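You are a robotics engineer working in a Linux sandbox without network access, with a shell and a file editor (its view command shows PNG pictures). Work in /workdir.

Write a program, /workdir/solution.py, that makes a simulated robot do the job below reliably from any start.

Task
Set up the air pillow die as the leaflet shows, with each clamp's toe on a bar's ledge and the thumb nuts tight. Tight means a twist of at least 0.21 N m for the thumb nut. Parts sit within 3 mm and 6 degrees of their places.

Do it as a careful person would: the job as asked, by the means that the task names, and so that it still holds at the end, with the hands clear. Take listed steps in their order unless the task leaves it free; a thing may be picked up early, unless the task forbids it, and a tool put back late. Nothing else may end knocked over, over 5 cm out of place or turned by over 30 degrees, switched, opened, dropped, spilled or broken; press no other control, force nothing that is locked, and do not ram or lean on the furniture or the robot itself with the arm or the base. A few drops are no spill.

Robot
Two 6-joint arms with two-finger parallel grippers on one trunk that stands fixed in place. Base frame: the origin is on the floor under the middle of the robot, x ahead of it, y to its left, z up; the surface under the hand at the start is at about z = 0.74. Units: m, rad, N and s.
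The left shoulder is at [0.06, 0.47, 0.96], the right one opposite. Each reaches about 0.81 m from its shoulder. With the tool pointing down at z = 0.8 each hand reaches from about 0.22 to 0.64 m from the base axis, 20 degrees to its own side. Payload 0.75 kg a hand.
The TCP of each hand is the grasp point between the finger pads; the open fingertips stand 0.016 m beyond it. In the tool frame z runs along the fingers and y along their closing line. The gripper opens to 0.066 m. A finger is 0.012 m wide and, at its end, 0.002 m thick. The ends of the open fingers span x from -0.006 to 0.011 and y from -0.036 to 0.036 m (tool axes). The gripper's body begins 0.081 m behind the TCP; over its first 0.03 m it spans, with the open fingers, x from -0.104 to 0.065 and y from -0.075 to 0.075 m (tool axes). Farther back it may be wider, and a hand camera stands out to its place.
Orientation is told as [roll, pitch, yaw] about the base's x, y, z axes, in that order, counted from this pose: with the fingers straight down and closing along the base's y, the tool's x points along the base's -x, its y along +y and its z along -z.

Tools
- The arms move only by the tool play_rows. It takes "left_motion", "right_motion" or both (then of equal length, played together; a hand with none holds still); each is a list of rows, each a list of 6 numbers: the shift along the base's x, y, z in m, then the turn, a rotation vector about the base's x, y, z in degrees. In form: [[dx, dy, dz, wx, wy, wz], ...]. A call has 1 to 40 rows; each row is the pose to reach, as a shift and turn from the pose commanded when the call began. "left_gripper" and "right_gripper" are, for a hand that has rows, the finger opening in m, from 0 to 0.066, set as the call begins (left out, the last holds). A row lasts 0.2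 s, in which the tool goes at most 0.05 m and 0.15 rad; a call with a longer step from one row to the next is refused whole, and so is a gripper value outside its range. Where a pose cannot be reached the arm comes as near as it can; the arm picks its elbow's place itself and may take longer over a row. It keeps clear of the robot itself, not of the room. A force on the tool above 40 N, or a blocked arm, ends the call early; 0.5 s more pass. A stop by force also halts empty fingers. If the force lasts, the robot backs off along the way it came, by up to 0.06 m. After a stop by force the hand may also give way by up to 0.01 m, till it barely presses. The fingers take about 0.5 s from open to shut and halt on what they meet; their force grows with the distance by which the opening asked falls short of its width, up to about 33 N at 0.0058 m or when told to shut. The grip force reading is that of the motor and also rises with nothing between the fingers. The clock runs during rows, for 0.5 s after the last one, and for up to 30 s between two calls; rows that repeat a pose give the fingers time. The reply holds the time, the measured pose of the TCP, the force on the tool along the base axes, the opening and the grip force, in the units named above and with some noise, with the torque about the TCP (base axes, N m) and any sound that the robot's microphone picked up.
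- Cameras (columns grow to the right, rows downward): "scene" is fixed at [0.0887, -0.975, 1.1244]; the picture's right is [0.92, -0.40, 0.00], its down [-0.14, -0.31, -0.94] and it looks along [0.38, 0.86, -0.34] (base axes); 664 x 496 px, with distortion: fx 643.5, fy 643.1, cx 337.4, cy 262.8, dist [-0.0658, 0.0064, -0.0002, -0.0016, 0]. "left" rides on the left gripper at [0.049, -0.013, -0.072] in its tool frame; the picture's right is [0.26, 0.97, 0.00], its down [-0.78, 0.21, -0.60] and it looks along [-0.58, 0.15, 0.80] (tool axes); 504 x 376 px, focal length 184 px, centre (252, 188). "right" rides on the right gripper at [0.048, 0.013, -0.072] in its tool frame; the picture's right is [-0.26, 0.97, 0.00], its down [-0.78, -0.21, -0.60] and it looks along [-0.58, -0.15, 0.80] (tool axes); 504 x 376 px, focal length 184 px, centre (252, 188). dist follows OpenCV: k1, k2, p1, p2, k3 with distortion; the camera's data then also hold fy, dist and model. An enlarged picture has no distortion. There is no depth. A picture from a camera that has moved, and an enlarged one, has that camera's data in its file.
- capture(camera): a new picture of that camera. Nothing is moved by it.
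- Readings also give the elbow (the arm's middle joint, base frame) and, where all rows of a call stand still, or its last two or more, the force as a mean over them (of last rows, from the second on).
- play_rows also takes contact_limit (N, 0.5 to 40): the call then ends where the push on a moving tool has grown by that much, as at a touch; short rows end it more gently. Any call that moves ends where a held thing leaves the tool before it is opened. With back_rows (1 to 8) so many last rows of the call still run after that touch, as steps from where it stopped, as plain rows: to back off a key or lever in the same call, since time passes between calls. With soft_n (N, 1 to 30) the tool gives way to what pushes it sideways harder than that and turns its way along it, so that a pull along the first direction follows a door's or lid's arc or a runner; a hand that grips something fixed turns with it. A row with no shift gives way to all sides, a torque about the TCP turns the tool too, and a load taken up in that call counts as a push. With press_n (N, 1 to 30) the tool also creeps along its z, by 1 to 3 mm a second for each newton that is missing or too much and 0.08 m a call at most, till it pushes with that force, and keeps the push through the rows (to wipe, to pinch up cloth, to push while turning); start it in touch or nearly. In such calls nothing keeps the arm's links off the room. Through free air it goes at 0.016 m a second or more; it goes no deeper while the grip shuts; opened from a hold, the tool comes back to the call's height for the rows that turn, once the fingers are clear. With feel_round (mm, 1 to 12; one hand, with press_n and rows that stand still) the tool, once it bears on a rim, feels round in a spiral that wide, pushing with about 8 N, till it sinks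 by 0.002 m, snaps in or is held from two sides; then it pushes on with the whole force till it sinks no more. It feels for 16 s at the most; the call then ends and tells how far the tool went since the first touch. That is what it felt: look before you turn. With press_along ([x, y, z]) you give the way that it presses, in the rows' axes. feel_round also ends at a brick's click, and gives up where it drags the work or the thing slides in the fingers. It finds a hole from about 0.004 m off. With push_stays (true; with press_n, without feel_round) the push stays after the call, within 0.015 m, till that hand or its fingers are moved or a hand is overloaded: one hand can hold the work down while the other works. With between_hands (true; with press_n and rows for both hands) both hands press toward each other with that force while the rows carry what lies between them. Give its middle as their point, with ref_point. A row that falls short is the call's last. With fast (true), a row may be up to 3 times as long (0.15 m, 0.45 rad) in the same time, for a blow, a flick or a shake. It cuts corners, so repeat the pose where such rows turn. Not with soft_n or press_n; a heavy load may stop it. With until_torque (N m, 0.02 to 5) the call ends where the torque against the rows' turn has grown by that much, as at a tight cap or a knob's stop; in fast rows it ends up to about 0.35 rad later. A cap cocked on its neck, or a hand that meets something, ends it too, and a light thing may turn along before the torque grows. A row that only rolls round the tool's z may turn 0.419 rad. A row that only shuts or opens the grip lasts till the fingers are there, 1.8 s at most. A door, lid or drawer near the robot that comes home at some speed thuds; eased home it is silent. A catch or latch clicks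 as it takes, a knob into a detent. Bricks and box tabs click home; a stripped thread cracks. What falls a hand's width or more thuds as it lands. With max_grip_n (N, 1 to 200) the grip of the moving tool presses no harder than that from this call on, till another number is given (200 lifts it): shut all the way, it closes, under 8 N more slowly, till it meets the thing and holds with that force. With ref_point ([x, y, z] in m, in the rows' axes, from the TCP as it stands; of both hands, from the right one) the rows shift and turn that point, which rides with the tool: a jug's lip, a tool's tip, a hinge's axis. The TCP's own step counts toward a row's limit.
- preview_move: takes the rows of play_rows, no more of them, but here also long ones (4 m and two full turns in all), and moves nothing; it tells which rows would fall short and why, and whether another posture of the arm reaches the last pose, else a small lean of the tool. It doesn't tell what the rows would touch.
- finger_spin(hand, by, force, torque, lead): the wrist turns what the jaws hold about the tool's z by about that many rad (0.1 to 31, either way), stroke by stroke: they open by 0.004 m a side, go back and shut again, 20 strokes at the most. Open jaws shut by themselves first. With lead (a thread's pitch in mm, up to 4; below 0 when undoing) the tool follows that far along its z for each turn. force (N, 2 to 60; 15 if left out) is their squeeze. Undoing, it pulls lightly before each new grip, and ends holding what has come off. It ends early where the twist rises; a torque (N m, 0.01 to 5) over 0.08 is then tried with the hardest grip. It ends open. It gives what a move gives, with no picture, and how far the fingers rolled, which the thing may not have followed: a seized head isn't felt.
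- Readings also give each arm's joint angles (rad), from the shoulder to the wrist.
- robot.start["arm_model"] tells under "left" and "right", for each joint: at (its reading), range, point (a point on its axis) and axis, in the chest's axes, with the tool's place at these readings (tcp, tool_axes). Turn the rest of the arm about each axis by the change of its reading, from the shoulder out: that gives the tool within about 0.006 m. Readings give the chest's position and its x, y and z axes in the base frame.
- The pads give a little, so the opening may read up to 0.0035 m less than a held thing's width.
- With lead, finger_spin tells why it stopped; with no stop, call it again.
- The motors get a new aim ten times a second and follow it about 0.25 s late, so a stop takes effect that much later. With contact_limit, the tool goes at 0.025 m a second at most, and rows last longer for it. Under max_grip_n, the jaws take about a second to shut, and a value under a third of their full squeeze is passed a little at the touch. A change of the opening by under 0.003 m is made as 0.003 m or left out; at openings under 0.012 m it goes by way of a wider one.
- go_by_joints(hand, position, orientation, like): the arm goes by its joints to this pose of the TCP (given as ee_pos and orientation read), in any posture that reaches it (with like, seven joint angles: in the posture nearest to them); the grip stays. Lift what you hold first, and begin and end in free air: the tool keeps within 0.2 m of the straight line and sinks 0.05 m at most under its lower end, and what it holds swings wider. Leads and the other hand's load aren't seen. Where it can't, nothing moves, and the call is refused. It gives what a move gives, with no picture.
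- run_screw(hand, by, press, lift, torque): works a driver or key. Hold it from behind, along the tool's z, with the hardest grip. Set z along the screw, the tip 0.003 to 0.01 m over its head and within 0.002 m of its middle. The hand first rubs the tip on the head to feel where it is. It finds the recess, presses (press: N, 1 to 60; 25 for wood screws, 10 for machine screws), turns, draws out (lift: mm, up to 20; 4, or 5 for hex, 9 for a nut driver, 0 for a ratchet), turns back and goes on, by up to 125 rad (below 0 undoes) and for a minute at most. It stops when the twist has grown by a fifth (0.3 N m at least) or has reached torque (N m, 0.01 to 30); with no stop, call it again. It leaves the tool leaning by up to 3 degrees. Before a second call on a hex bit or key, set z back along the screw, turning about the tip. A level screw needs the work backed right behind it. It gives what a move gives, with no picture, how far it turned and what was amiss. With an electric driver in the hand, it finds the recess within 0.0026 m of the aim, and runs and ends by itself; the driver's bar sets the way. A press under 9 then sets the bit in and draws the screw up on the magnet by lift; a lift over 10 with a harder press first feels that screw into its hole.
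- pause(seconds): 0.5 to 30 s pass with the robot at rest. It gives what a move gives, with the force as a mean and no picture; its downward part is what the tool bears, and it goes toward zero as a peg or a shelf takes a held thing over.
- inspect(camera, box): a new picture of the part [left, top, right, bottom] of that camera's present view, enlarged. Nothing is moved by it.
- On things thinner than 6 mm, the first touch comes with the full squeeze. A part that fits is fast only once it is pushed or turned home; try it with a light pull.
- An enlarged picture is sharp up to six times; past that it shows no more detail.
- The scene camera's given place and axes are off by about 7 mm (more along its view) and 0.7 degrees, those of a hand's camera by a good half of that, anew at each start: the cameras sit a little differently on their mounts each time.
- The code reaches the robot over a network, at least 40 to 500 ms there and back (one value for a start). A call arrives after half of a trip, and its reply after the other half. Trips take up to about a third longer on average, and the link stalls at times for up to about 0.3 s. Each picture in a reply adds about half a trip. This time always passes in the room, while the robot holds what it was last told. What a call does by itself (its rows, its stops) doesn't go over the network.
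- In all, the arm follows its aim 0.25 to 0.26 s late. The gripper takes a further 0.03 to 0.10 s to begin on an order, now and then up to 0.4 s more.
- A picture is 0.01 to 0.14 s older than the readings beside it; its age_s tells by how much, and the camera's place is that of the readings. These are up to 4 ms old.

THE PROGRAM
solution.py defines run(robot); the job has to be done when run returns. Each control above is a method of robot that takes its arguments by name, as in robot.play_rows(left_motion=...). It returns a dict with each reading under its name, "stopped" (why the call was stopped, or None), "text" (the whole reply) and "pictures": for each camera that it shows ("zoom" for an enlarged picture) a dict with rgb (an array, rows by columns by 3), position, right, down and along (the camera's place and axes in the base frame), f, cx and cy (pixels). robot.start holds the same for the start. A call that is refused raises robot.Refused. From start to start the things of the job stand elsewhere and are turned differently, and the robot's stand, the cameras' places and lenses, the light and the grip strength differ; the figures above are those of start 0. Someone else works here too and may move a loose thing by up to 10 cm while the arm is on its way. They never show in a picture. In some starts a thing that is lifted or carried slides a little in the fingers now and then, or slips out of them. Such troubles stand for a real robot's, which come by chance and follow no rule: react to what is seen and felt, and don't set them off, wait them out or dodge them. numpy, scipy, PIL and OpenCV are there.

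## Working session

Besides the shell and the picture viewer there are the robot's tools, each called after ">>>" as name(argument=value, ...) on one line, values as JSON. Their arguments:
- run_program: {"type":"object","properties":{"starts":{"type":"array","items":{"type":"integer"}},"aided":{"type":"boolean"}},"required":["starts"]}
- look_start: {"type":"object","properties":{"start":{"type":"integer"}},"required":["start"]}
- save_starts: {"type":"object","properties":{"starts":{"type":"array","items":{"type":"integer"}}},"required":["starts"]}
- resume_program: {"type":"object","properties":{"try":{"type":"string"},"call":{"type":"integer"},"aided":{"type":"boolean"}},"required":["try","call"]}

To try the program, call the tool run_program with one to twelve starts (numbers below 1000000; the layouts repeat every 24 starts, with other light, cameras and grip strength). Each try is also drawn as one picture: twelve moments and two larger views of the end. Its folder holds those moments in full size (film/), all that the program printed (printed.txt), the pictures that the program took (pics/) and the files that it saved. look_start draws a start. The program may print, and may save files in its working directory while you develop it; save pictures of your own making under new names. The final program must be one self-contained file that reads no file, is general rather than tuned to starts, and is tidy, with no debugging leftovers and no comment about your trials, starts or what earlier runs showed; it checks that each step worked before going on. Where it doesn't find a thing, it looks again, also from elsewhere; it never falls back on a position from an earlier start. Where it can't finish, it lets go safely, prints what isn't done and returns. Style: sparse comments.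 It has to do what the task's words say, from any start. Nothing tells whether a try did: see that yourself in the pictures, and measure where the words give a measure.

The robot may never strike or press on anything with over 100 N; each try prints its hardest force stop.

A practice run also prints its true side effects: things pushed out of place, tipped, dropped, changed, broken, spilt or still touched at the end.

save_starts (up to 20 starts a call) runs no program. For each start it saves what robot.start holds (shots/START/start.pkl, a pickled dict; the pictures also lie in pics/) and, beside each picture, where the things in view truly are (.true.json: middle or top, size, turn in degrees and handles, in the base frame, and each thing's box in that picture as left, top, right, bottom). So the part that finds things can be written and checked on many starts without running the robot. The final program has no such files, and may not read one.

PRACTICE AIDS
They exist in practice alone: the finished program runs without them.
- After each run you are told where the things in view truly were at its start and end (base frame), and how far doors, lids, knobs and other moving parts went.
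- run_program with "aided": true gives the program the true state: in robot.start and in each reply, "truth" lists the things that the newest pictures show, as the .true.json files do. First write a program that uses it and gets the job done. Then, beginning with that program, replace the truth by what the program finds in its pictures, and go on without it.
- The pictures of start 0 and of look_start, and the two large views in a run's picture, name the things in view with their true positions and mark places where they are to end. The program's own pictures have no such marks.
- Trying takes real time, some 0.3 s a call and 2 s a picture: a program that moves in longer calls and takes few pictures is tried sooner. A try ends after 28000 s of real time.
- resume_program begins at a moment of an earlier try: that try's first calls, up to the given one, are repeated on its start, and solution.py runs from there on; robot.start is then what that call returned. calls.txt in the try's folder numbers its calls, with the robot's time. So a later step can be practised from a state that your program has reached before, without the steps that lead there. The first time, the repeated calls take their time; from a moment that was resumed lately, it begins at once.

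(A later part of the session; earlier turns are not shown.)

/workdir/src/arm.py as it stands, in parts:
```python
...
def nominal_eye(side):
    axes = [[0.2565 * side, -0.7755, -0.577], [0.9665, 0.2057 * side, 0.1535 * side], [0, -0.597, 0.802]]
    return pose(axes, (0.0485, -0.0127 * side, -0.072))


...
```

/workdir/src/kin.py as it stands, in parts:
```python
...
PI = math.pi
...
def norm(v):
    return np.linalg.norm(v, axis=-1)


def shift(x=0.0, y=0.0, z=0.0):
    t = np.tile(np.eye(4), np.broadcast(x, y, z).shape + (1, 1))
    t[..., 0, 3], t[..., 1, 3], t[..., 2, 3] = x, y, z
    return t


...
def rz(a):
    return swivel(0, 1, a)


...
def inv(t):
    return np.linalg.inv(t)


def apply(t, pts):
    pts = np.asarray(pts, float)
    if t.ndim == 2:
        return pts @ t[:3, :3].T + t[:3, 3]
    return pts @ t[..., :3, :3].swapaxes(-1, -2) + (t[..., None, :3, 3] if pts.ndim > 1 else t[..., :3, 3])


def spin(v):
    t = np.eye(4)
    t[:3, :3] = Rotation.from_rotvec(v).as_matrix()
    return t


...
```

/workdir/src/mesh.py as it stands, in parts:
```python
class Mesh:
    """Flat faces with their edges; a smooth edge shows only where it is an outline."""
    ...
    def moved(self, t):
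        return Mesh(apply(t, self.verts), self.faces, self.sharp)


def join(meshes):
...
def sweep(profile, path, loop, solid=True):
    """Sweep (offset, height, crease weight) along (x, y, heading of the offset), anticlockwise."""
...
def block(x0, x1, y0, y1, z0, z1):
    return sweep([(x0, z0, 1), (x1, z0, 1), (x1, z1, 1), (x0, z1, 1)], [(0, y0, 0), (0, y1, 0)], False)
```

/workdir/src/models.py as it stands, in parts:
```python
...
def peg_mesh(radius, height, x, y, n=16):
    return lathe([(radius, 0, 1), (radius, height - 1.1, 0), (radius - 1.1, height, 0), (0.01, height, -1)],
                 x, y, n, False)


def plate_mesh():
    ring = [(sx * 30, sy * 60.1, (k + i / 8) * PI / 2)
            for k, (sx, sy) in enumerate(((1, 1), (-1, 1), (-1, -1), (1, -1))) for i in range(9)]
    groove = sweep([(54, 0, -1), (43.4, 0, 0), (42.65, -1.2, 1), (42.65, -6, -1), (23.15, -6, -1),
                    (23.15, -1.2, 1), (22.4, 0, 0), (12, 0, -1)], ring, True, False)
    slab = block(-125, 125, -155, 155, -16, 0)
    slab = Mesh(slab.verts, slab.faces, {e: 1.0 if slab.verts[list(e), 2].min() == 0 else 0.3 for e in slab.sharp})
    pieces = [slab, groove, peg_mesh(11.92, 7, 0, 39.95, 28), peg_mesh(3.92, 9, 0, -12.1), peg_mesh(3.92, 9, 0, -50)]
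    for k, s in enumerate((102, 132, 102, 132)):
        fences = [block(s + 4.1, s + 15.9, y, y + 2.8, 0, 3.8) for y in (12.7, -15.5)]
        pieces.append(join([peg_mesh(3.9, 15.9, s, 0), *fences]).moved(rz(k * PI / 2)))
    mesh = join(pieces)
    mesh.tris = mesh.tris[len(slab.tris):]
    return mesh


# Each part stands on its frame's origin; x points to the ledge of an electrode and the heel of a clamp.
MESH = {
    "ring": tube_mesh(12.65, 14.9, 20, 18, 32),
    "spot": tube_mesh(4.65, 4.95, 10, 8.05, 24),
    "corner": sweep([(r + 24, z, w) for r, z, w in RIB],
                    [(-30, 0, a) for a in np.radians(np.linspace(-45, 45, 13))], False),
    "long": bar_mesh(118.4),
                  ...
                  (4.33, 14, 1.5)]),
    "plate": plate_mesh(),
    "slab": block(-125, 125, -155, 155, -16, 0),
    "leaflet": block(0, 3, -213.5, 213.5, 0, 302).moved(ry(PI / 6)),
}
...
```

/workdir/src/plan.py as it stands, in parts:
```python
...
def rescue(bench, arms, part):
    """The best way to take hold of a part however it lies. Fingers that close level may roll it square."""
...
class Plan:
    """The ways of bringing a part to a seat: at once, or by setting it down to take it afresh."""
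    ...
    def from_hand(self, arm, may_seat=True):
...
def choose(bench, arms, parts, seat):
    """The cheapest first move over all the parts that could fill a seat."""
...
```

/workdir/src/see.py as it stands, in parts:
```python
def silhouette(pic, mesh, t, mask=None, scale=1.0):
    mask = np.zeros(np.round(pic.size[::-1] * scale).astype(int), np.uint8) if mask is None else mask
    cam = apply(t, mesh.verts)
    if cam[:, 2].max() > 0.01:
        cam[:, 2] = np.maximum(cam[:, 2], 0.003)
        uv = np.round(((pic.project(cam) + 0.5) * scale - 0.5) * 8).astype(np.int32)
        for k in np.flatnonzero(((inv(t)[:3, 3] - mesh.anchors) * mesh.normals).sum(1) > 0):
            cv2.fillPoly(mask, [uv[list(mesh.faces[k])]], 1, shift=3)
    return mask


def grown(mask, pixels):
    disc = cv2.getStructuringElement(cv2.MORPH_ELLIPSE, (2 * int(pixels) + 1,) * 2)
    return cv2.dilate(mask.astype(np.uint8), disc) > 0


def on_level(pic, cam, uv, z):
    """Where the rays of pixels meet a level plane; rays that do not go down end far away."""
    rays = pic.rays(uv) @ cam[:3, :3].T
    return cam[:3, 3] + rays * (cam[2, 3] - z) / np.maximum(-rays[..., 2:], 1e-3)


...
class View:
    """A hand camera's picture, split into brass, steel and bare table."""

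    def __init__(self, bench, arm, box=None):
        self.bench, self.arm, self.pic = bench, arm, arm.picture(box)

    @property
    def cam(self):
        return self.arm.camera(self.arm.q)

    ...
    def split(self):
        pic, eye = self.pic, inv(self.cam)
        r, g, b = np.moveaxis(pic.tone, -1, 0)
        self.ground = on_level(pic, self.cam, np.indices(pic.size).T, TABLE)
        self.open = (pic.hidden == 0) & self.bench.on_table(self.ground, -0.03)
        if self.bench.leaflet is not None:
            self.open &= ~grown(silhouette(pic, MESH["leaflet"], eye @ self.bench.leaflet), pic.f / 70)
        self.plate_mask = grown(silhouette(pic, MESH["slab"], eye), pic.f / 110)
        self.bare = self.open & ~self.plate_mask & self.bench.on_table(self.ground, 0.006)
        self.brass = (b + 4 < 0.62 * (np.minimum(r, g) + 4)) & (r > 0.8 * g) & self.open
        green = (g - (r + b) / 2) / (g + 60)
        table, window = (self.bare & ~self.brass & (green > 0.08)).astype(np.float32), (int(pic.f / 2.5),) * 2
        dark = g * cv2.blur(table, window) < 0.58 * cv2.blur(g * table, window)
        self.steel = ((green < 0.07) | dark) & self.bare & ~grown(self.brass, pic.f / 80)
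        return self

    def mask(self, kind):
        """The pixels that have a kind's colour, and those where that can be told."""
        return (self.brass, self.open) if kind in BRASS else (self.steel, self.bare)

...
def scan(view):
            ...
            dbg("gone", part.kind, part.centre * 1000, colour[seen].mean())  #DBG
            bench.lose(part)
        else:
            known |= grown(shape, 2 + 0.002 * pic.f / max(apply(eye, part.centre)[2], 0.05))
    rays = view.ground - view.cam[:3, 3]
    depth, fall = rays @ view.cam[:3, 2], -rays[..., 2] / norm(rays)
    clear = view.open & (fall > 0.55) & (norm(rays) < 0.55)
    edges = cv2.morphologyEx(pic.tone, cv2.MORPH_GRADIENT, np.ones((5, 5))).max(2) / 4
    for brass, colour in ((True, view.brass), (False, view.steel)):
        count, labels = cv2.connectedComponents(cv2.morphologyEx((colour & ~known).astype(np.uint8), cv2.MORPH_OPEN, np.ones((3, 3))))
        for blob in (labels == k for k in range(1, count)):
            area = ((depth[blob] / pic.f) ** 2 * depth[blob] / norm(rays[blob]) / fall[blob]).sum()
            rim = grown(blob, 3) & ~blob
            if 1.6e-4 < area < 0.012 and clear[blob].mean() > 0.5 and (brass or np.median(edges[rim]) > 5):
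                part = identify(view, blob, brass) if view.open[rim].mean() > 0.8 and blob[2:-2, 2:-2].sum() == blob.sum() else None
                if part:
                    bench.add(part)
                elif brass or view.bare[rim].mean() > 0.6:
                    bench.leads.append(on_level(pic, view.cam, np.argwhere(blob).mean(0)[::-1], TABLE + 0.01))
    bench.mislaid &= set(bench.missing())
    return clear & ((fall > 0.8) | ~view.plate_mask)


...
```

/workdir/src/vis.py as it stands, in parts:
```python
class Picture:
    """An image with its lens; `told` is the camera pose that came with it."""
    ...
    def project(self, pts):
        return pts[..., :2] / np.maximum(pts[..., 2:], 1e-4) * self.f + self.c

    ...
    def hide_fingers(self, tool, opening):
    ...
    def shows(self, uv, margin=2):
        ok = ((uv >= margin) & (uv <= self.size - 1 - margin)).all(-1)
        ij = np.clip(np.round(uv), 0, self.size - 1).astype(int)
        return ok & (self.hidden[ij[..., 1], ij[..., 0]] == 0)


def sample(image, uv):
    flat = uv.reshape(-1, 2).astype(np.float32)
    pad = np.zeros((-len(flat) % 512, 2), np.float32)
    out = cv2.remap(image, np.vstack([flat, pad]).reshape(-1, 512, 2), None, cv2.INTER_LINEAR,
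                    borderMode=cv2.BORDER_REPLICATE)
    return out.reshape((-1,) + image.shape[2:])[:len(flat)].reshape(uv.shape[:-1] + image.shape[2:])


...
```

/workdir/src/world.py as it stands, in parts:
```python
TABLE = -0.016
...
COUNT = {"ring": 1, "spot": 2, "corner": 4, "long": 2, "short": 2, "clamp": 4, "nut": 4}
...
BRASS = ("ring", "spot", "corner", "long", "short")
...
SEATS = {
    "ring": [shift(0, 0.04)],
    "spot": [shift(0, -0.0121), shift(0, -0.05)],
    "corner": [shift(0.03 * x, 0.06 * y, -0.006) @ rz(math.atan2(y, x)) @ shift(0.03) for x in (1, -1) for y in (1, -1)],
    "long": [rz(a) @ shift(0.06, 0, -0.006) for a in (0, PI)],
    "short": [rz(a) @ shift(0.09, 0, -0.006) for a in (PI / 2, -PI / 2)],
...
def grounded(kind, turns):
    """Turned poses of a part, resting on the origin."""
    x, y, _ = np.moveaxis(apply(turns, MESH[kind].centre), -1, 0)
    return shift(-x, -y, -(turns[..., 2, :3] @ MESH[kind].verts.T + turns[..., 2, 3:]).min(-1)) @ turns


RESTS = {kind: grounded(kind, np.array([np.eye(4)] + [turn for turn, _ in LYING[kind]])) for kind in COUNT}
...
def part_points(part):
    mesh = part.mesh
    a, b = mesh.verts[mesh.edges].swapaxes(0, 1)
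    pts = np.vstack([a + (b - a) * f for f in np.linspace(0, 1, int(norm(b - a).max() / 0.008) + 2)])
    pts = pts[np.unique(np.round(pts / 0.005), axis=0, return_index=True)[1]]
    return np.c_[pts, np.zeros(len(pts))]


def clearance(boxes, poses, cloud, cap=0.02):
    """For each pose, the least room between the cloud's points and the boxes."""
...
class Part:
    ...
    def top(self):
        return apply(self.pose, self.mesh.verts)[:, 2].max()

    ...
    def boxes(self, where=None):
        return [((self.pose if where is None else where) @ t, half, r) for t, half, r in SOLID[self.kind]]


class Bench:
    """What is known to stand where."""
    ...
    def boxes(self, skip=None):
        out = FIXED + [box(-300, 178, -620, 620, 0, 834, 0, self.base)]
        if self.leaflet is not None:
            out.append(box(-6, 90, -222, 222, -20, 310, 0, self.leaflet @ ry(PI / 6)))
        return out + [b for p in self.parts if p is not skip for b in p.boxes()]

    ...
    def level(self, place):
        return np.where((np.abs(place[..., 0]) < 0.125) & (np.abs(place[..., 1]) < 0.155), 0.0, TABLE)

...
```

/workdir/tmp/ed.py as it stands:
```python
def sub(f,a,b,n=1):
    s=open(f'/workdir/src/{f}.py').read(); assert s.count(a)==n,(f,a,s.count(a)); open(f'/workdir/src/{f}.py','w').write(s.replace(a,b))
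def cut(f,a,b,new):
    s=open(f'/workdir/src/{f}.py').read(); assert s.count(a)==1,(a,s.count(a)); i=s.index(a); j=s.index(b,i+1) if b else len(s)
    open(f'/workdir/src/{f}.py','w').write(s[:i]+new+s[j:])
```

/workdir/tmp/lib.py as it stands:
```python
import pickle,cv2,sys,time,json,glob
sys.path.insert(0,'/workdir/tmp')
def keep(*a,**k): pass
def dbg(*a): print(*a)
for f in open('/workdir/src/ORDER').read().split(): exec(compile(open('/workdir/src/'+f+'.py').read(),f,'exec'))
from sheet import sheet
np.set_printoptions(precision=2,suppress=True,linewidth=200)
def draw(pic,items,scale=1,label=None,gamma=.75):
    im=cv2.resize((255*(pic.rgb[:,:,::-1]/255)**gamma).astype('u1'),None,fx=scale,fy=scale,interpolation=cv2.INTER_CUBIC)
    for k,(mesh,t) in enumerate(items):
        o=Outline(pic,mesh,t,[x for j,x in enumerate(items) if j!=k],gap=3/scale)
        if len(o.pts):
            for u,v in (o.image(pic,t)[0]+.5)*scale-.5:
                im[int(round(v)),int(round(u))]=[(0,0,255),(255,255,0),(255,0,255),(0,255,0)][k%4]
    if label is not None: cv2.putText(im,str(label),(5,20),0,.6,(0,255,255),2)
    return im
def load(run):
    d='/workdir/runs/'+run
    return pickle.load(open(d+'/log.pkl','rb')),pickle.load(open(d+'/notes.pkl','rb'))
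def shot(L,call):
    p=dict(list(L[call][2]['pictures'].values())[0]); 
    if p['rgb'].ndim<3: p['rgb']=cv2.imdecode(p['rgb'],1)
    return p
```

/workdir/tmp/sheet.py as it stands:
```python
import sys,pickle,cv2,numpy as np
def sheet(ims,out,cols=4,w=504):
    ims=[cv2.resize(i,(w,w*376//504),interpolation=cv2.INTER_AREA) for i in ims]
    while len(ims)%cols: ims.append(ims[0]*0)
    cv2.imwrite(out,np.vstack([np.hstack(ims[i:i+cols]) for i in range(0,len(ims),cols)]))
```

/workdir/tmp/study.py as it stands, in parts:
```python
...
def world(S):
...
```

```bash
cd /workdir && cat > tmp/resc.py <<'E'
__name__='x'
exec(open('/workdir/tmp/study.py').read())
S=int(sys.argv[1]); rng=np.random.default_rng(int(sys.argv[2])); kinds=sys.argv[3:] or list(COUNT)
for kind in kinds:
  for rest in range(len(RESTS[kind])):
   for onplate in (0,1):
    bench,arms,X,Y=world(S)
    for k in COUNT:
        if k==kind: break
        for p,s in zip([p for p in bench.parts if p.kind==k],SEATS[k]): p.pose=p.seat=s
    part=[p for p in bench.parts if p.kind==kind][0]; seat=SEATS[kind][0]
    for _ in range(3000):
        xy=rng.uniform([-.12,-.15],[.12,.15]) if onplate else rng.uniform([-.2,-.35],[.12,.35])
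        if bool(bench.level(xy)==0)!=bool(onplate): continue
        part.pose=shift(*xy,float(bench.level(xy))+.0003)@rz(rng.uniform(0,7))@RESTS[kind][rest]
        if clearance(bench.boxes(part)[2-(not onplate):],part.pose,part_points(part))>.002: break
    else: print(kind,rest,'no room'); continue
    txt=f'{kind} rest{rest} {"plate" if onplate else "table"} {np.round(xy*1000)}:'; t0=time.time()
    for n in range(6):
        m=(not part.fallen and choose(bench,arms,[part],seat)) or rescue(bench,arms,part)
        if not m: txt+=' NONE'; break
        tool=m.source@m.grasp.tool
        txt+=' [%s t%.0f w%.0f c%.1f'%(m.arm.hand[0],math.degrees(math.acos(-tool[2,2])),m.grasp.width*1000,m.cost)
        if m.target is None:
            a=m.arm; a.grasp=m.grasp.tool; a.opening=m.grasp.width; part.flat=False; bench.parts.remove(part)
            m=Plan(bench,arms,part,seat).from_hand(a); bench.parts.append(part)
            if not m: txt+=' NOLAY'; break
            tool=m.target@a.grasp
            r=np.argmax(RESTS[kind][:,2,:3]@m.target[2,:3]); lean=math.degrees(math.acos(min(RESTS[kind][r,2,:3]@m.target[2,:3],1)))
            txt+=' ->r%d lean%.0f t%.0f c%.1f]'%(r,lean,math.degrees(math.acos(-tool[2,2])),m.cost)
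            h=np.eye(4); v=np.cross(m.target[2,:3],RESTS[kind][r,2,:3]); 
            if norm(v)>1e-6: h=spin(-v/norm(v)*math.radians(lean))
            c=apply(m.target,part.mesh.centre)
            part.pose=shift(*c[:2],TABLE)@grounded(kind,m.target@h); part.flat=True
        else:
            txt+=']'; part.pose=m.target
            if m.seated: txt+=' SEATED'; break
    print(txt,'%.0fs'%(time.time()-t0),flush=True)
E
timeout 550 python tmp/resc.py 3 0 2>&1 | tail -70
```

```text
ring rest0 table [ 99. 221.]: [l t31 w40 c1.3] SEATED 0s
ring rest0 plate [  86. -140.]: [r t25 w40 c1.1] SEATED 0s
ring rest1 table [-144.  254.]: [l t37 w40 c3.3 ->r0 lean12 t42 c2.5] [r t25 w40 c1.1] SEATED 2s
ring rest1 plate [-48. -23.]: [r t27 w40 c6.6 ->r0 lean18 t54 c2.7] [r t25 w40 c1.1] SEATED 2s
ring rest2 table [-160.  119.]: [l t42 w40 c8.2 ->r1 lean0 t48 c1.9] [l t36 w40 c2.4 ->r0 lean6 t48 c2.7] [r t25 w40 c1.0] SEATED 3s
ring rest2 plate [ 28. -35.]: [r t36 w40 c8.3 ->r1 lean6 t48 c1.5] [r t42 w40 c2.2 ->r0 lean0 t48 c2.6] [r t25 w40 c1.1] SEATED 3s
spot rest0 table [ -76. -255.]: [r t18 w20 c0.7] SEATED 0s
spot rest0 plate [ 93. 130.]: [l t36 w20 c2.5] SEATED 0s
spot rest1 table [-75. 273.]: [l t37 w20 c3.6 ->r0 lean6 t48 c2.3] [r t18 w20 c0.7] SEATED 2s
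spot rest1 plate [  30. -125.]: [r t21 w20 c6.0 ->r0 lean18 t54 c2.3] [r t18 w20 c0.7] SEATED 2s
spot rest2 table [-183.  -67.]: [r t36 w20 c8.3 ->r1 lean6 t48 c1.8] [r t42 w20 c2.4 ->r0 lean0 t48 c2.3] [r t18 w20 c0.7] SEATED 3s
spot rest2 plate [-98.  24.]: [r t36 w20 c8.4 ->r1 lean6 t48 c1.8] [r t42 w20 c2.4 ->r0 lean0 t48 c2.3] [r t18 w20 c0.7] SEATED 3s
corner rest0 table [  15. -210.]: [r t0 w12 c3.0] [l t31 w12 c1.4] SEATED 1s
corner rest0 plate [ -32. -118.]: [r t10 w12 c3.0] [l t31 w12 c1.4] SEATED 1s
corner rest1 table [-31. 200.]: [l t0 w51 c7.5 ->r1 lean0 t0 c2.1] [l t42 w51 c3.0 ->r0 lean0 t48 c3.1] [l t31 w12 c1.4] SEATED 3s
corner rest1 plate [56. 63.]: [r t42 w51 c4.4 ->r0 lean0 t48 c3.3] [l t31 w12 c1.5] SEATED 1s
corner rest2 table [-163.  160.]: [l t0 w51 c8.8 ->r2 lean0 t0 c2.0] [l t54 w51 c3.2 ->r0 lean6 t48 c3.0] [l t31 w12 c1.4] SEATED 1s
corner rest2 plate [ 112. -146.]: [r t24 w51 c9.7 ->r2 lean0 t24 c1.9] [r t54 w51 c3.4 ->r0 lean6 t48 c3.3] [l t31 w12 c1.7] SEATED 1s
corner rest3 table [-58. 302.]: NONE 0s
corner rest3 plate [56. 34.]: [r t42 w51 c10.2 ->r2 lean0 t30 c1.8] [r t54 w51 c3.4 ->r0 lean6 t48 c3.3] [l t31 w12 c1.7] SEATED 1s
long rest0 table [  30. -339.]: [r t43 w12 c7.0] SEATED 0s
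long rest0 plate [  82. -130.]: [r t25 w12 c8.9] [r t43 w12 c6.6] SEATED 1s
long rest1 table [-62. 326.]: [l t42 w12 c2.8 ->r0 lean0 t48 c8.6] [r t40 w12 c6.8] SEATED 2s
long rest1 plate [ -66. -113.]: [r t18 w12 c3.3 ->r0 lean12 t60 c8.2] [r t43 w12 c6.6] SEATED 1s
long rest2 table [  71. -248.]: [r t42 w12 c2.3 ->r0 lean0 t48 c8.2] [r t43 w12 c6.6] SEATED 1s
long rest2 plate [  98. -137.]: [r t42 w32 c10.1 ->r2 lean0 t42 c1.5] [r t42 w12 c2.1 ->r0 lean0 t48 c8.2] [r t43 w12 c6.6] SEATED 2s
long rest3 table [ -83. -295.]: [r t36 w32 c9.7 ->r1 lean0 t54 c1.7] [r t42 w12 c2.1 ->r0 lean0 t48 c8.2] [r t43 w12 c6.6] SEATED 1s
long rest3 plate [102.  74.]: NONE 1s
long rest4 table [-121. -251.]: [r t36 w32 c10.2 ->r1 lean0 t54 c1.7] [r t42 w12 c2.1 ->r0 lean0 t48 c8.2] [r t43 w12 c6.6] SEATED 1s
long rest4 plate [-73.   8.]: [r t36 w32 c11.4 ->r1 lean0 t54 c1.5] [r t42 w12 c2.1 ->r0 lean0 t48 c8.2] [r t43 w12 c6.6] SEATED 2s
short rest0 table [-172.  337.]: [l t25 w12 c1.2] SEATED 0s
short rest0 plate [-118.   82.]: [l t25 w12 c1.2] SEATED 0s
short rest1 table [  38. -226.]: [r t18 w12 c3.8 ->r0 lean12 t60 c3.2] [l t25 w12 c1.3] SEATED 2s
short rest1 plate [-105.   68.]: [r t42 w12 c2.7 ->r0 lean0 t48 c3.0] [l t25 w12 c1.2] SEATED 1s
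short rest2 table [-74. 261.]: [l t36 w12 c2.5 ->r0 lean6 t48 c2.8] [l t25 w12 c1.2] SEATED 1s
short rest2 plate [99. 80.]: NONE 0s
short rest3 table [-159. -299.]: [r t0 w58 c7.7 ->r3 lean0 t0 c1.6] [r t36 w58 c3.7 ->r0 lean6 t48 c3.1] [l t25 w12 c1.3] SEATED 2s
short rest3 plate [117. -95.]: [r t36 w58 c4.0 ->r0 lean6 t48 c3.1] [l t25 w12 c1.4] SEATED 1s
short rest4 table [ 10. 290.]: [l t0 w58 c9.3 ->r4 lean0 t0 c2.0] [l t54 w58 c3.8 ->r0 lean6 t48 c2.8] [l t25 w12 c1.2] SEATED 2s
short rest4 plate [119.  84.]: NONE 0s
clamp rest0 table [-65. 264.]: [l t0 w24 c5.5] [r t36 w24 c3.9] SEATED 1s
clamp rest0 plate [104.  55.]: NONE 2s
clamp rest1 table [-187.  148.]: [l t36 w24 c2.5 ->r0 lean6 t48 c5.6] [r t36 w24 c4.0] SEATED 1s
clamp rest1 plate [119. -45.]: [r t42 w24 c8.8 ->r1 lean0 t42 c1.5] [r t36 w24 c2.4 ->r0 lean6 t48 c5.5] [r t36 w24 c3.9] SEATED 2s
clamp rest2 table [-75. 177.]: [l t42 w48 c4.9 ->r0 lean12 t36 c5.5] [r t36 w24 c3.9] SEATED 1s
clamp rest2 plate [-99.  59.]: [r t36 w10 c10.7 ->r1 lean12 t42 c1.5] [r t36 w24 c2.4 ->r0 lean6 t48 c5.5] [r t36 w24 c3.9] SEATED 1s
clamp rest3 table [-94. 311.]: [l t18 w48 c6.3 ->r0 lean18 t54 c6.4] [r t40 w24 c4.3] SEATED 1s
clamp rest3 plate [ 102. -104.]: [r t18 w10 c11.9 ->r3 lean0 t18 c1.7] [r t42 w48 c4.8 ->r0 lean12 t36 c5.6] [r t36 w24 c3.9] SEATED 1s
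clamp rest4 table [  23. -254.]: [r t36 w24 c9.3 ->r1 lean6 t48 c1.7] [r t36 w24 c2.4 ->r0 lean6 t48 c5.5] [r t36 w24 c3.9] SEATED 1s
clamp rest4 plate [ 52. 120.]: [l t18 w24 c14.1 ->r4 lean6 t12 c2.5] [l t42 w24 c9.0 ->r1 lean0 t48 c1.7] [l t36 w24 c2.4 ->r0 lean6 t48 c5.6] [r t36 w24 c4.0] SEATED 2s
nut rest0 table [-124.  225.]: [r t43 w27 c4.1] SEATED 1s
nut rest0 plate [ 114. -118.]: [r t40 w27 c3.0] SEATED 0s
nut rest1 table [ -74. -187.]: [r t36 w27 c2.3 ->r0 lean6 t48 c4.5] [r t40 w27 c2.9] SEATED 2s
nut rest1 plate [-35.   6.]: [r t18 w27 c6.0 ->r0 lean18 t54 c4.5] [r t40 w27 c2.9] SEATED 4s
nut rest2 table [-187. -214.]: [r t42 w27 c9.0 ->r1 lean0 t48 c1.7] [r t36 w27 c2.3 ->r0 lean6 t48 c4.5] [r t40 w27 c2.9] SEATED 5s
nut rest2 plate [-81. 106.]: [l t42 w27 c9.1 ->r1 lean0 t48 c1.8] [l t36 w27 c2.3 ->r0 lean6 t48 c4.5] [r t40 w27 c2.9] SEATED 5s
```

```bash
cd /workdir && cat > tmp/t.py <<'E'
exec(open('/workdir/tmp/lib.py').read())
ims=[]
for r in (27,28,29,30,43,46):
    L,N=load(f'025_start{r}')
    cs=[n['call'] for n in N if n['tag']=='plate' and n['good']]
    for c in (cs[2],cs[-8]):
        ims.append(draw(Picture(shot(L,c)),[],1,f'{r}:{c}',1))
sheet(ims,'tmp/a.png',cols=4)
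E
python tmp/t.py
```

```text
(no output)
```

View /workdir/tmp/a.png

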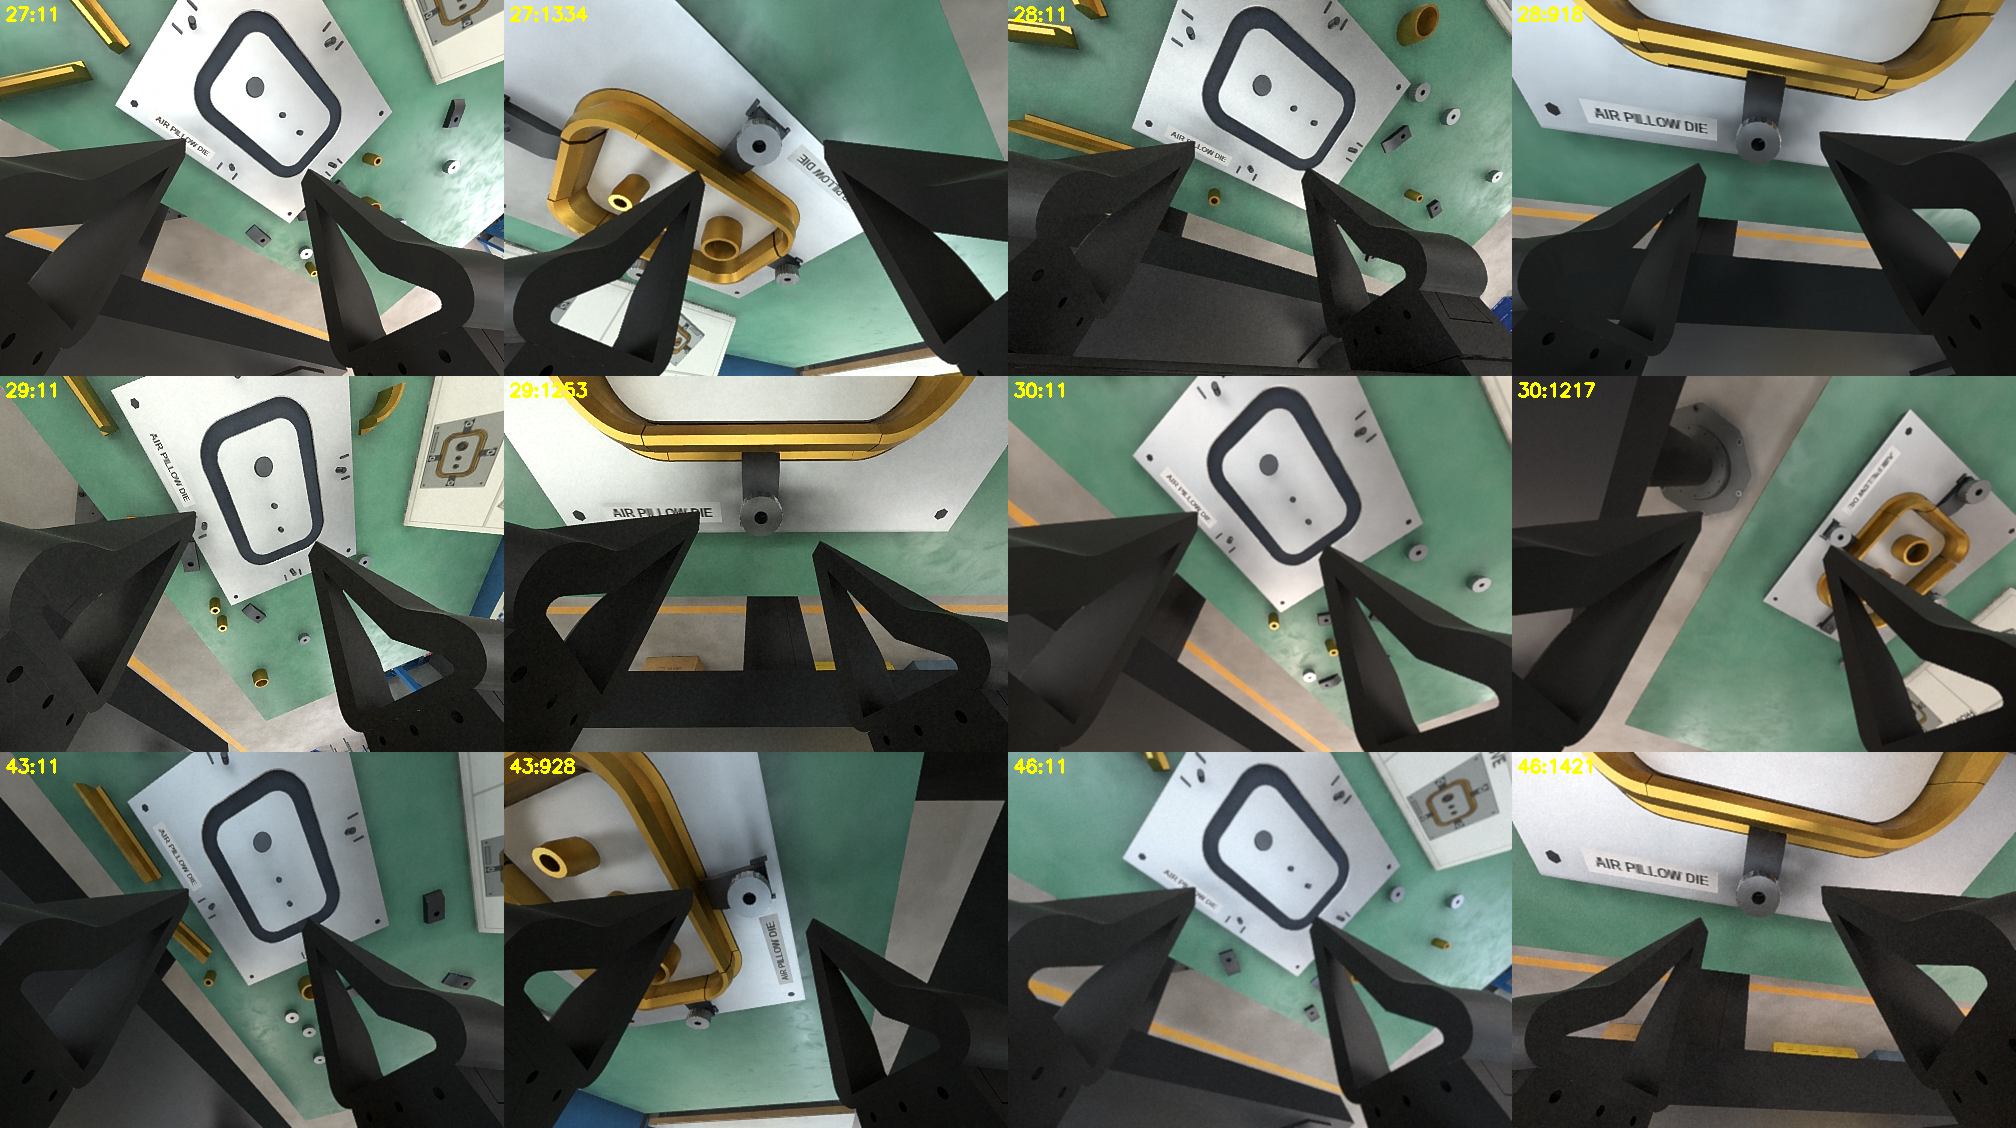

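```bash
cd /workdir && cat > tmp/t.py <<'E'
exec(open('/workdir/tmp/ed.py').read())
cut('models',"def plate_mesh():","# Each part stands",'''def fittings_mesh():
    pieces = [peg_mesh(11.92, 7, 0, 39.95, 28), peg_mesh(3.92, 9, 0, -12.1), peg_mesh(3.92, 9, 0, -50)]
    for k, s in enumerate((102, 132, 102, 132)):
        fences = [block(s + 4.1, s + 15.9, y, y + 2.8, 0, 3.8) for y in (12.7, -15.5)]
        pieces.append(join([peg_mesh(3.9, 15.9, s, 0), *fences]).moved(rz(k * PI / 2)))
    return join(pieces)


def plate_mesh():
    ring = [(sx * 30, sy * 60.1, (k + i / 8) * PI / 2)
            for k, (sx, sy) in enumerate(((1, 1), (-1, 1), (-1, -1), (1, -1))) for i in range(9)]
    groove = sweep([(54, 0, -1), (43.4, 0, 0), (42.65, -1.2, 1), (42.65, -6, -1), (23.15, -6, -1),
                    (23.15, -1.2, 1), (22.4, 0, 0), (12, 0, -1)], ring, True, False)
    slab = block(-125, 125, -155, 155, -16, 0)
    slab = Mesh(slab.verts, slab.faces, {e: 1.0 if slab.verts[list(e), 2].min() == 0 else 0.3 for e in slab.sharp})
    mesh = join([slab, groove, fittings_mesh()])
    mesh.tris = mesh.tris[len(slab.tris):]
    return mesh


''')
sub('models','''    "plate": plate_mesh(),
''','''    "plate": plate_mesh(),
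    "fittings": fittings_mesh(),
''')
sub('see','''        self.steel = ((green < 0.07) | dark) & self.bare & ~grown(self.brass, pic.f / 80)
        return self
''','''        self.steel = (((green < 0.07) | dark) & self.bare | self.dark_on_plate()) & ~grown(self.brass, pic.f / 80)
        return self

    def dark_on_plate(self):
        """Pixels of the plate's plain top that are darker than the top all round them."""
        pic, grey = self.pic, self.pic.tone.mean(2)
        xy = np.abs(on_level(pic, self.cam, np.indices(pic.size).T, 0)[..., :2])
        groove = np.abs(norm(np.maximum(xy - [0.03, 0.06], 0)) - 0.033) < 0.0115
        self.top = self.open & (xy < [0.1235, 0.1535]).all(-1) & ~groove
        self.top &= ~grown(silhouette(pic, MESH["fittings"], inv(self.cam)), pic.f / 200)
        window = np.ones((int(0.04 * pic.f / max(self.cam[2, 3], 0.1)) | 1,) * 2)
        bright = cv2.dilate(cv2.blur(grey, (5, 5)) * self.top, window)
        return self.top & (grey < 0.72 * cv2.erode(np.where(self.top, bright, 255).astype(np.float32), window))
''')
sub('see',"(self.steel, self.bare)","(self.steel, self.bare | self.top)")
sub('see','''    for brass, colour in ((True, view.brass), (False, view.steel)):
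''','''    likely = view.bare | view.top & bool(bench.mislaid - set(BRASS))
    for brass, colour in ((True, view.brass), (False, view.steel & likely)):
''')
sub('see',"elif brass or view.bare[rim].mean() > 0.6:","elif brass or likely[rim].mean() > 0.6:")
sub('see','"""A hand camera\'s picture, split into brass, steel and bare table."""','"""A hand camera\'s picture, split into brass, steel, bare table and the plate\'s top."""')
E
python tmp/t.py && cat > tmp/t.py <<'E'
exec(open('/workdir/tmp/lib.py').read())
class A: pass
def fakeview(L,c,cam,bench,side,opening):
    a=A(); pic=Picture(shot(L,c)); a.tool=inv(nominal_eye(side)); pic.hide_fingers(a.tool,opening); a.picture=lambda b:pic; a.camera=lambda q:cam; a.q=0; a.held=None
    return View(bench,a)
ims=[]
for r in (27,28,29,30,43,46):
    L,N=load(f'025_start{r}')
    ns=[n for n in N if n['tag']=='plate' and n['good']]
    for n in (ns[-14],ns[-8],ns[-3]):
        c=n['call']; v=fakeview(L,c,inv(n['fit']['t']),Bench(np.eye(4)),1 if n['hand']=='left' else -1,L[c][2].get(n['hand']+'_opening',.066)).split()
        im=draw(v.pic,[],1,f'{r}:{c}',1); m=cv2.morphologyEx((v.steel&v.top).astype('u1'),cv2.MORPH_OPEN,np.ones((3,3)))>0
        im[m,2]=255; im[v.top&~m,0]//=2
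        ims.append(im)
sheet(ims[:16],'tmp/a.png',cols=4)
E
python tmp/t.py
```

```text
(no output)
```

View /workdir/tmp/a.png

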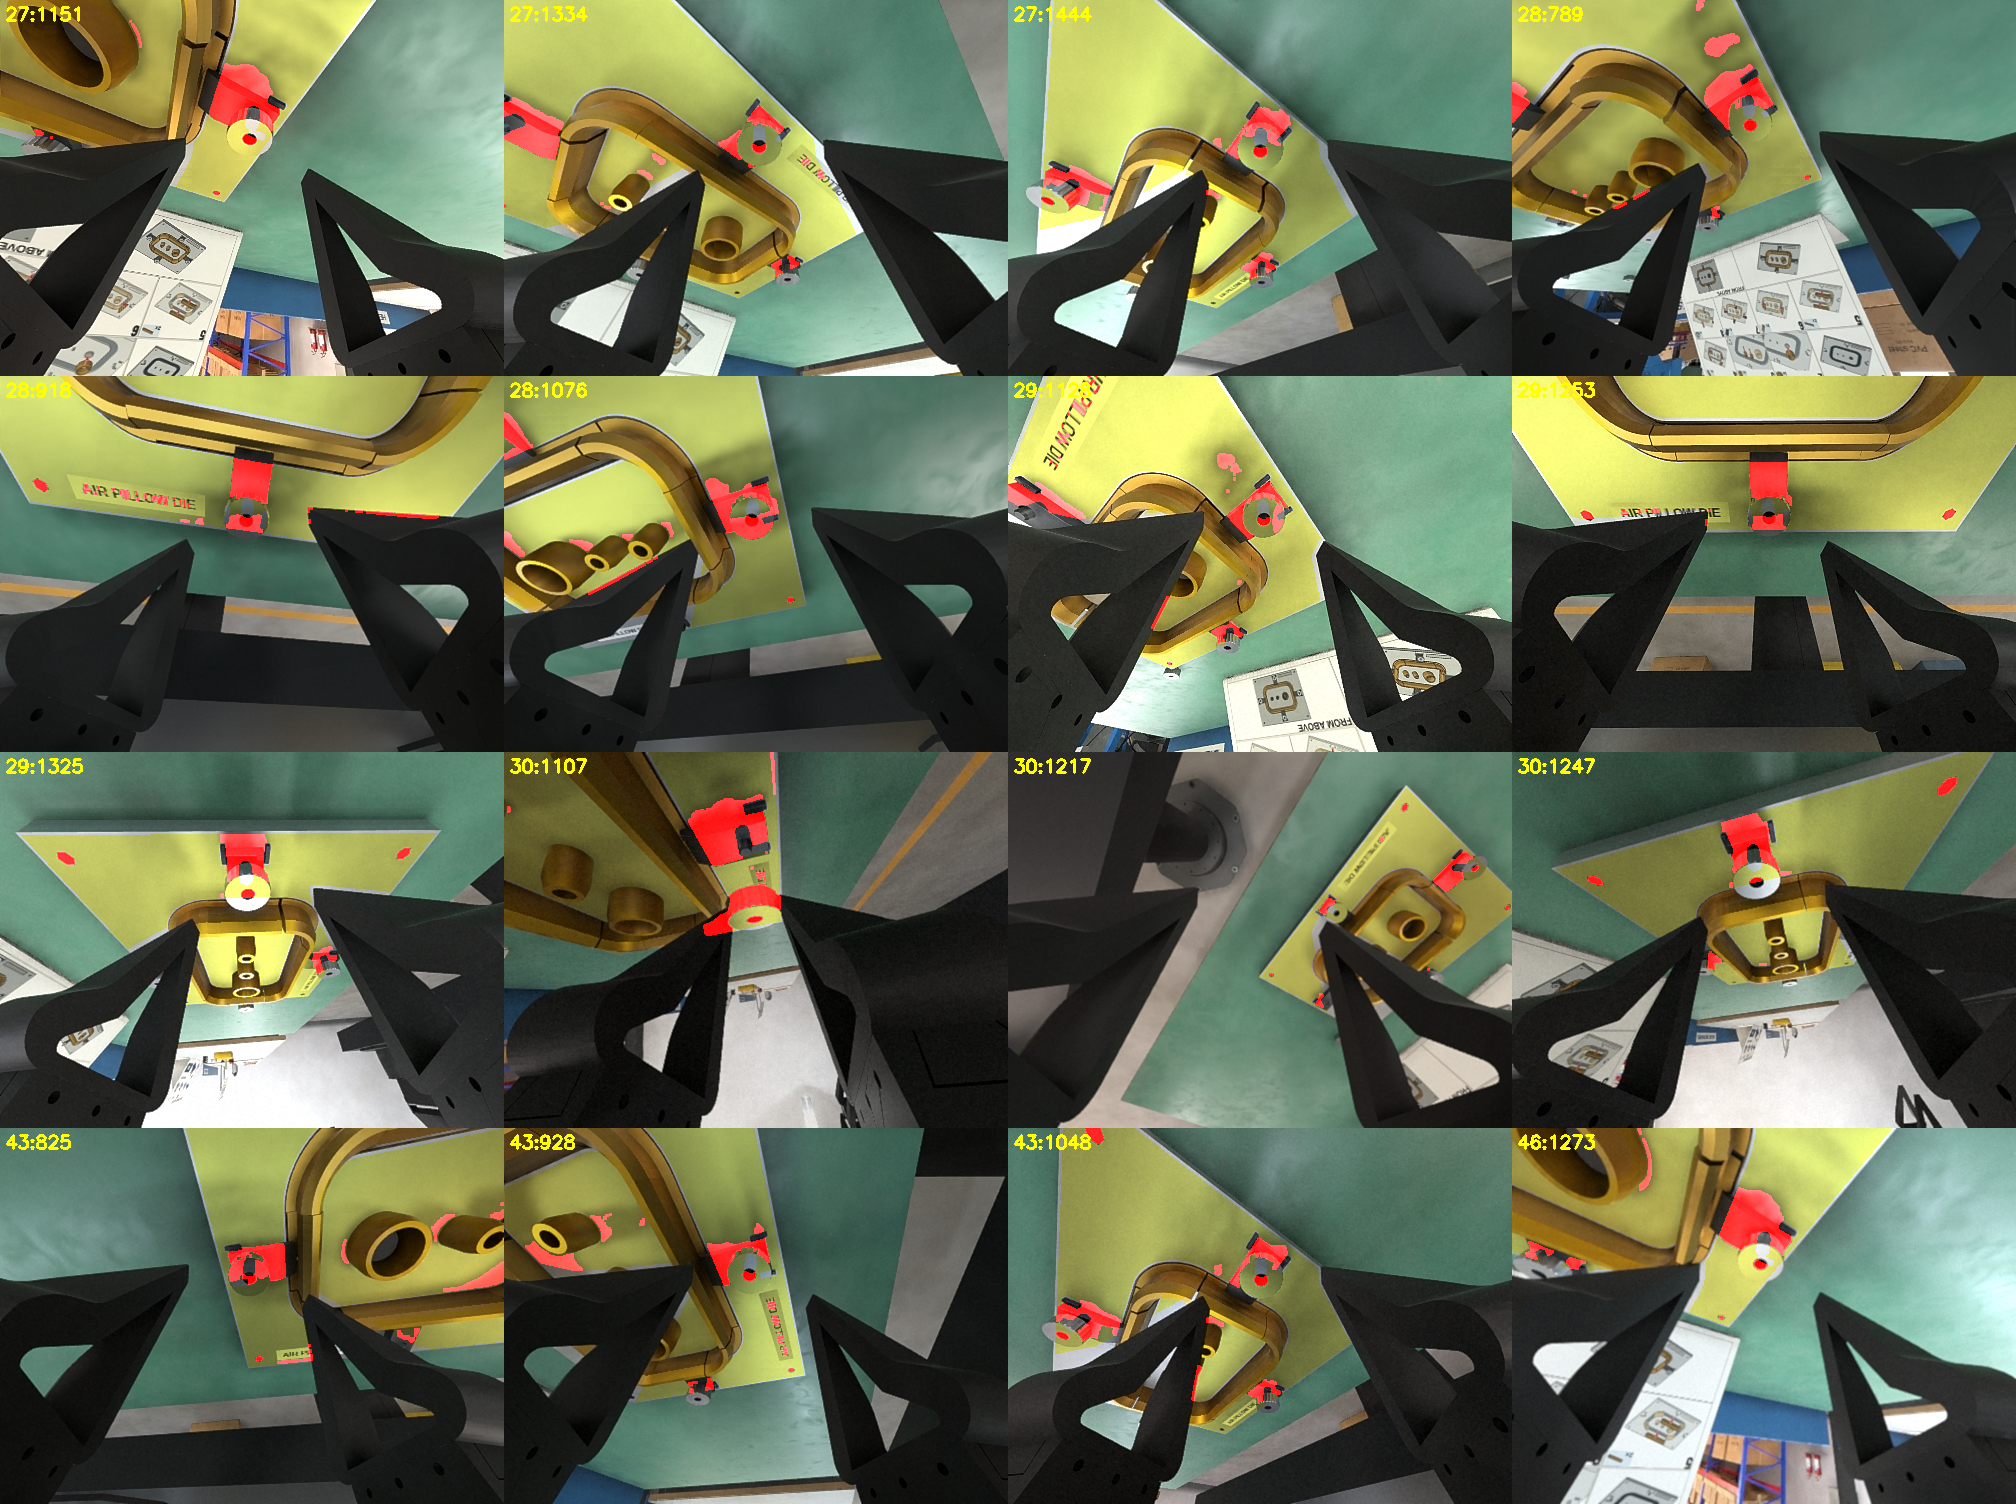

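```bash
cd /workdir && cat > tmp/t1.py <<'E'
exec(open('/workdir/tmp/lib.py').read())
ims=[]
for r in (27,28,29,30,43,46):
    L,N=load(f'025_start{r}')
    ns=[n for n in N if n['tag']=='plate' and n['good']][:12]
    g=np.stack(np.meshgrid(np.arange(-130,131),np.arange(-160,161),indexing='ij'),-1)/1000; g=np.concatenate([g,g[...,:1]*0],-1)
    st=[]
    for n in ns:
        pic=Picture(shot(L,n['call'])); pic.hide_fingers(inv(nominal_eye(1 if n['hand']=='left' else -1)),.066)
        uv=pic.project(apply(n['fit']['t'],g)); im=sample(pic.tone,uv); im[~pic.shows(uv)]=np.nan; st.append(im)
    m=np.nan_to_num(np.nanmedian(st,0)); ims.append(m[:,:,::-1].astype('u1'))
    d=m.mean(2); d=d/cv2.morphologyEx(d,cv2.MORPH_CLOSE,np.ones((25,25)))
    n,l,s,c=cv2.connectedComponentsWithStats(cv2.morphologyEx((d<.75).astype('u1'),cv2.MORPH_CLOSE,np.ones((1,7))))
    print(r,[(s[k,1]-130,s[k,1]+s[k,3]-131,s[k,0]-160,s[k,0]+s[k,2]-161) for k in range(1,n) if 20<s[k,4]<900 and abs(c[k,0]-160)>25 and abs(c[k,1]-130)>60].__repr__().replace('np.int32',''))
cv2.imwrite('tmp/a.png',np.vstack([np.hstack(ims[:3]),np.hstack(ims[3:])]))
E
python tmp/t1.py 2>&1 | grep -v -i warn
```

```text
27 [((-114), (-106), (-144), (-136)), ((-114), (-106), (136), (144)), ((-111), (-105), (39), (113)), ((106), (114), (-144), (-137)), ((106), (114), (136), (143))]
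28 [((-114), (-106), (-144), (-136)), ((-114), (-106), (136), (144)), ((-111), (-105), (38), (113)), ((106), (114), (-144), (-136)), ((107), (114), (136), (144))]
29 [((-114), (-106), (-144), (-136)), ((-114), (-106), (136), (144)), ((-111), (-105), (38), (113)), ((106), (114), (-144), (-136)), ((107), (114), (136), (144))]
30 [((-114), (-107), (-143), (-137)), ((-114), (-106), (137), (144)), ((-111), (-105), (41), (112)), ((106), (114), (-144), (-137)), ((106), (114), (136), (144))]
43 [((-114), (-106), (-144), (-137)), ((-114), (-106), (136), (144)), ((-111), (-105), (39), (113)), ((106), (114), (-144), (-137)), ((106), (113), (136), (144))]
46 [((-113), (-107), (-144), (-137)), ((-113), (-107), (137), (143)), ((-110), (-106), (41), (47)), ((-110), (-106), (57), (71)), ((-110), (-106), (83), (112)), ((107), (113), (-143), (-137)), ((107), (113), (136), (143))]
```

```bash
cd /workdir && cat > tmp/t1.py <<'E'
exec(open('/workdir/tmp/ed.py').read())
cut('see',"    def dark_on_plate(self):","    def mask(self, kind):",'''    def on_plate(self):
        """Where the plate's plain top is darker than all round, or enclosed by edges."""
        pic, grey = self.pic, self.pic.tone.mean(2)
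        xy = on_level(pic, self.cam, np.indices(pic.size).T, 0)[..., :2]
        groove = np.abs(norm(np.maximum(np.abs(xy) - [0.03, 0.06], 0)) - 0.033) < 0.0115
        marks = (norm(np.abs(xy) - [0.11, 0.14]) < 0.007) | (np.abs(xy - [-0.108, 0.076]) < [0.006, 0.04]).all(-1)
        self.top = self.open & (np.abs(xy) < [0.123, 0.153]).all(-1) & ~groove & ~marks
        self.top &= ~grown(silhouette(pic, MESH["fittings"], inv(self.cam)) | self.brass, pic.f / 100)
        millimetre = pic.f / max(self.cam[2, 3], 0.1) / 1000
        window = np.ones((int(40 * millimetre) | 1,) * 2)
        bright = cv2.dilate(cv2.blur(grey, (5, 5)) * self.top, window)
        bright = cv2.erode(np.where(self.top, bright, 255).astype(np.float32), window)
        busy = (grey < 0.65 * bright) | (cv2.morphologyEx(grey, cv2.MORPH_GRADIENT, np.ones((3, 3))) > 0.17 * bright)
        return self.top & ~grown(~grown(busy & self.top, 5 * millimetre), 5 * millimetre + 1)

''')
sub('see',"(((green < 0.07) | dark) & self.bare | self.dark_on_plate()) & ~grown(self.brass, pic.f / 80)","((green < 0.07) | dark) & self.bare & ~grown(self.brass, pic.f / 80) | self.on_plate()")
E
python tmp/t1.py; time python tmp/t.py
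```

```text
real	0m2.700s
user	0m2.467s
sys	0m0.269s
```

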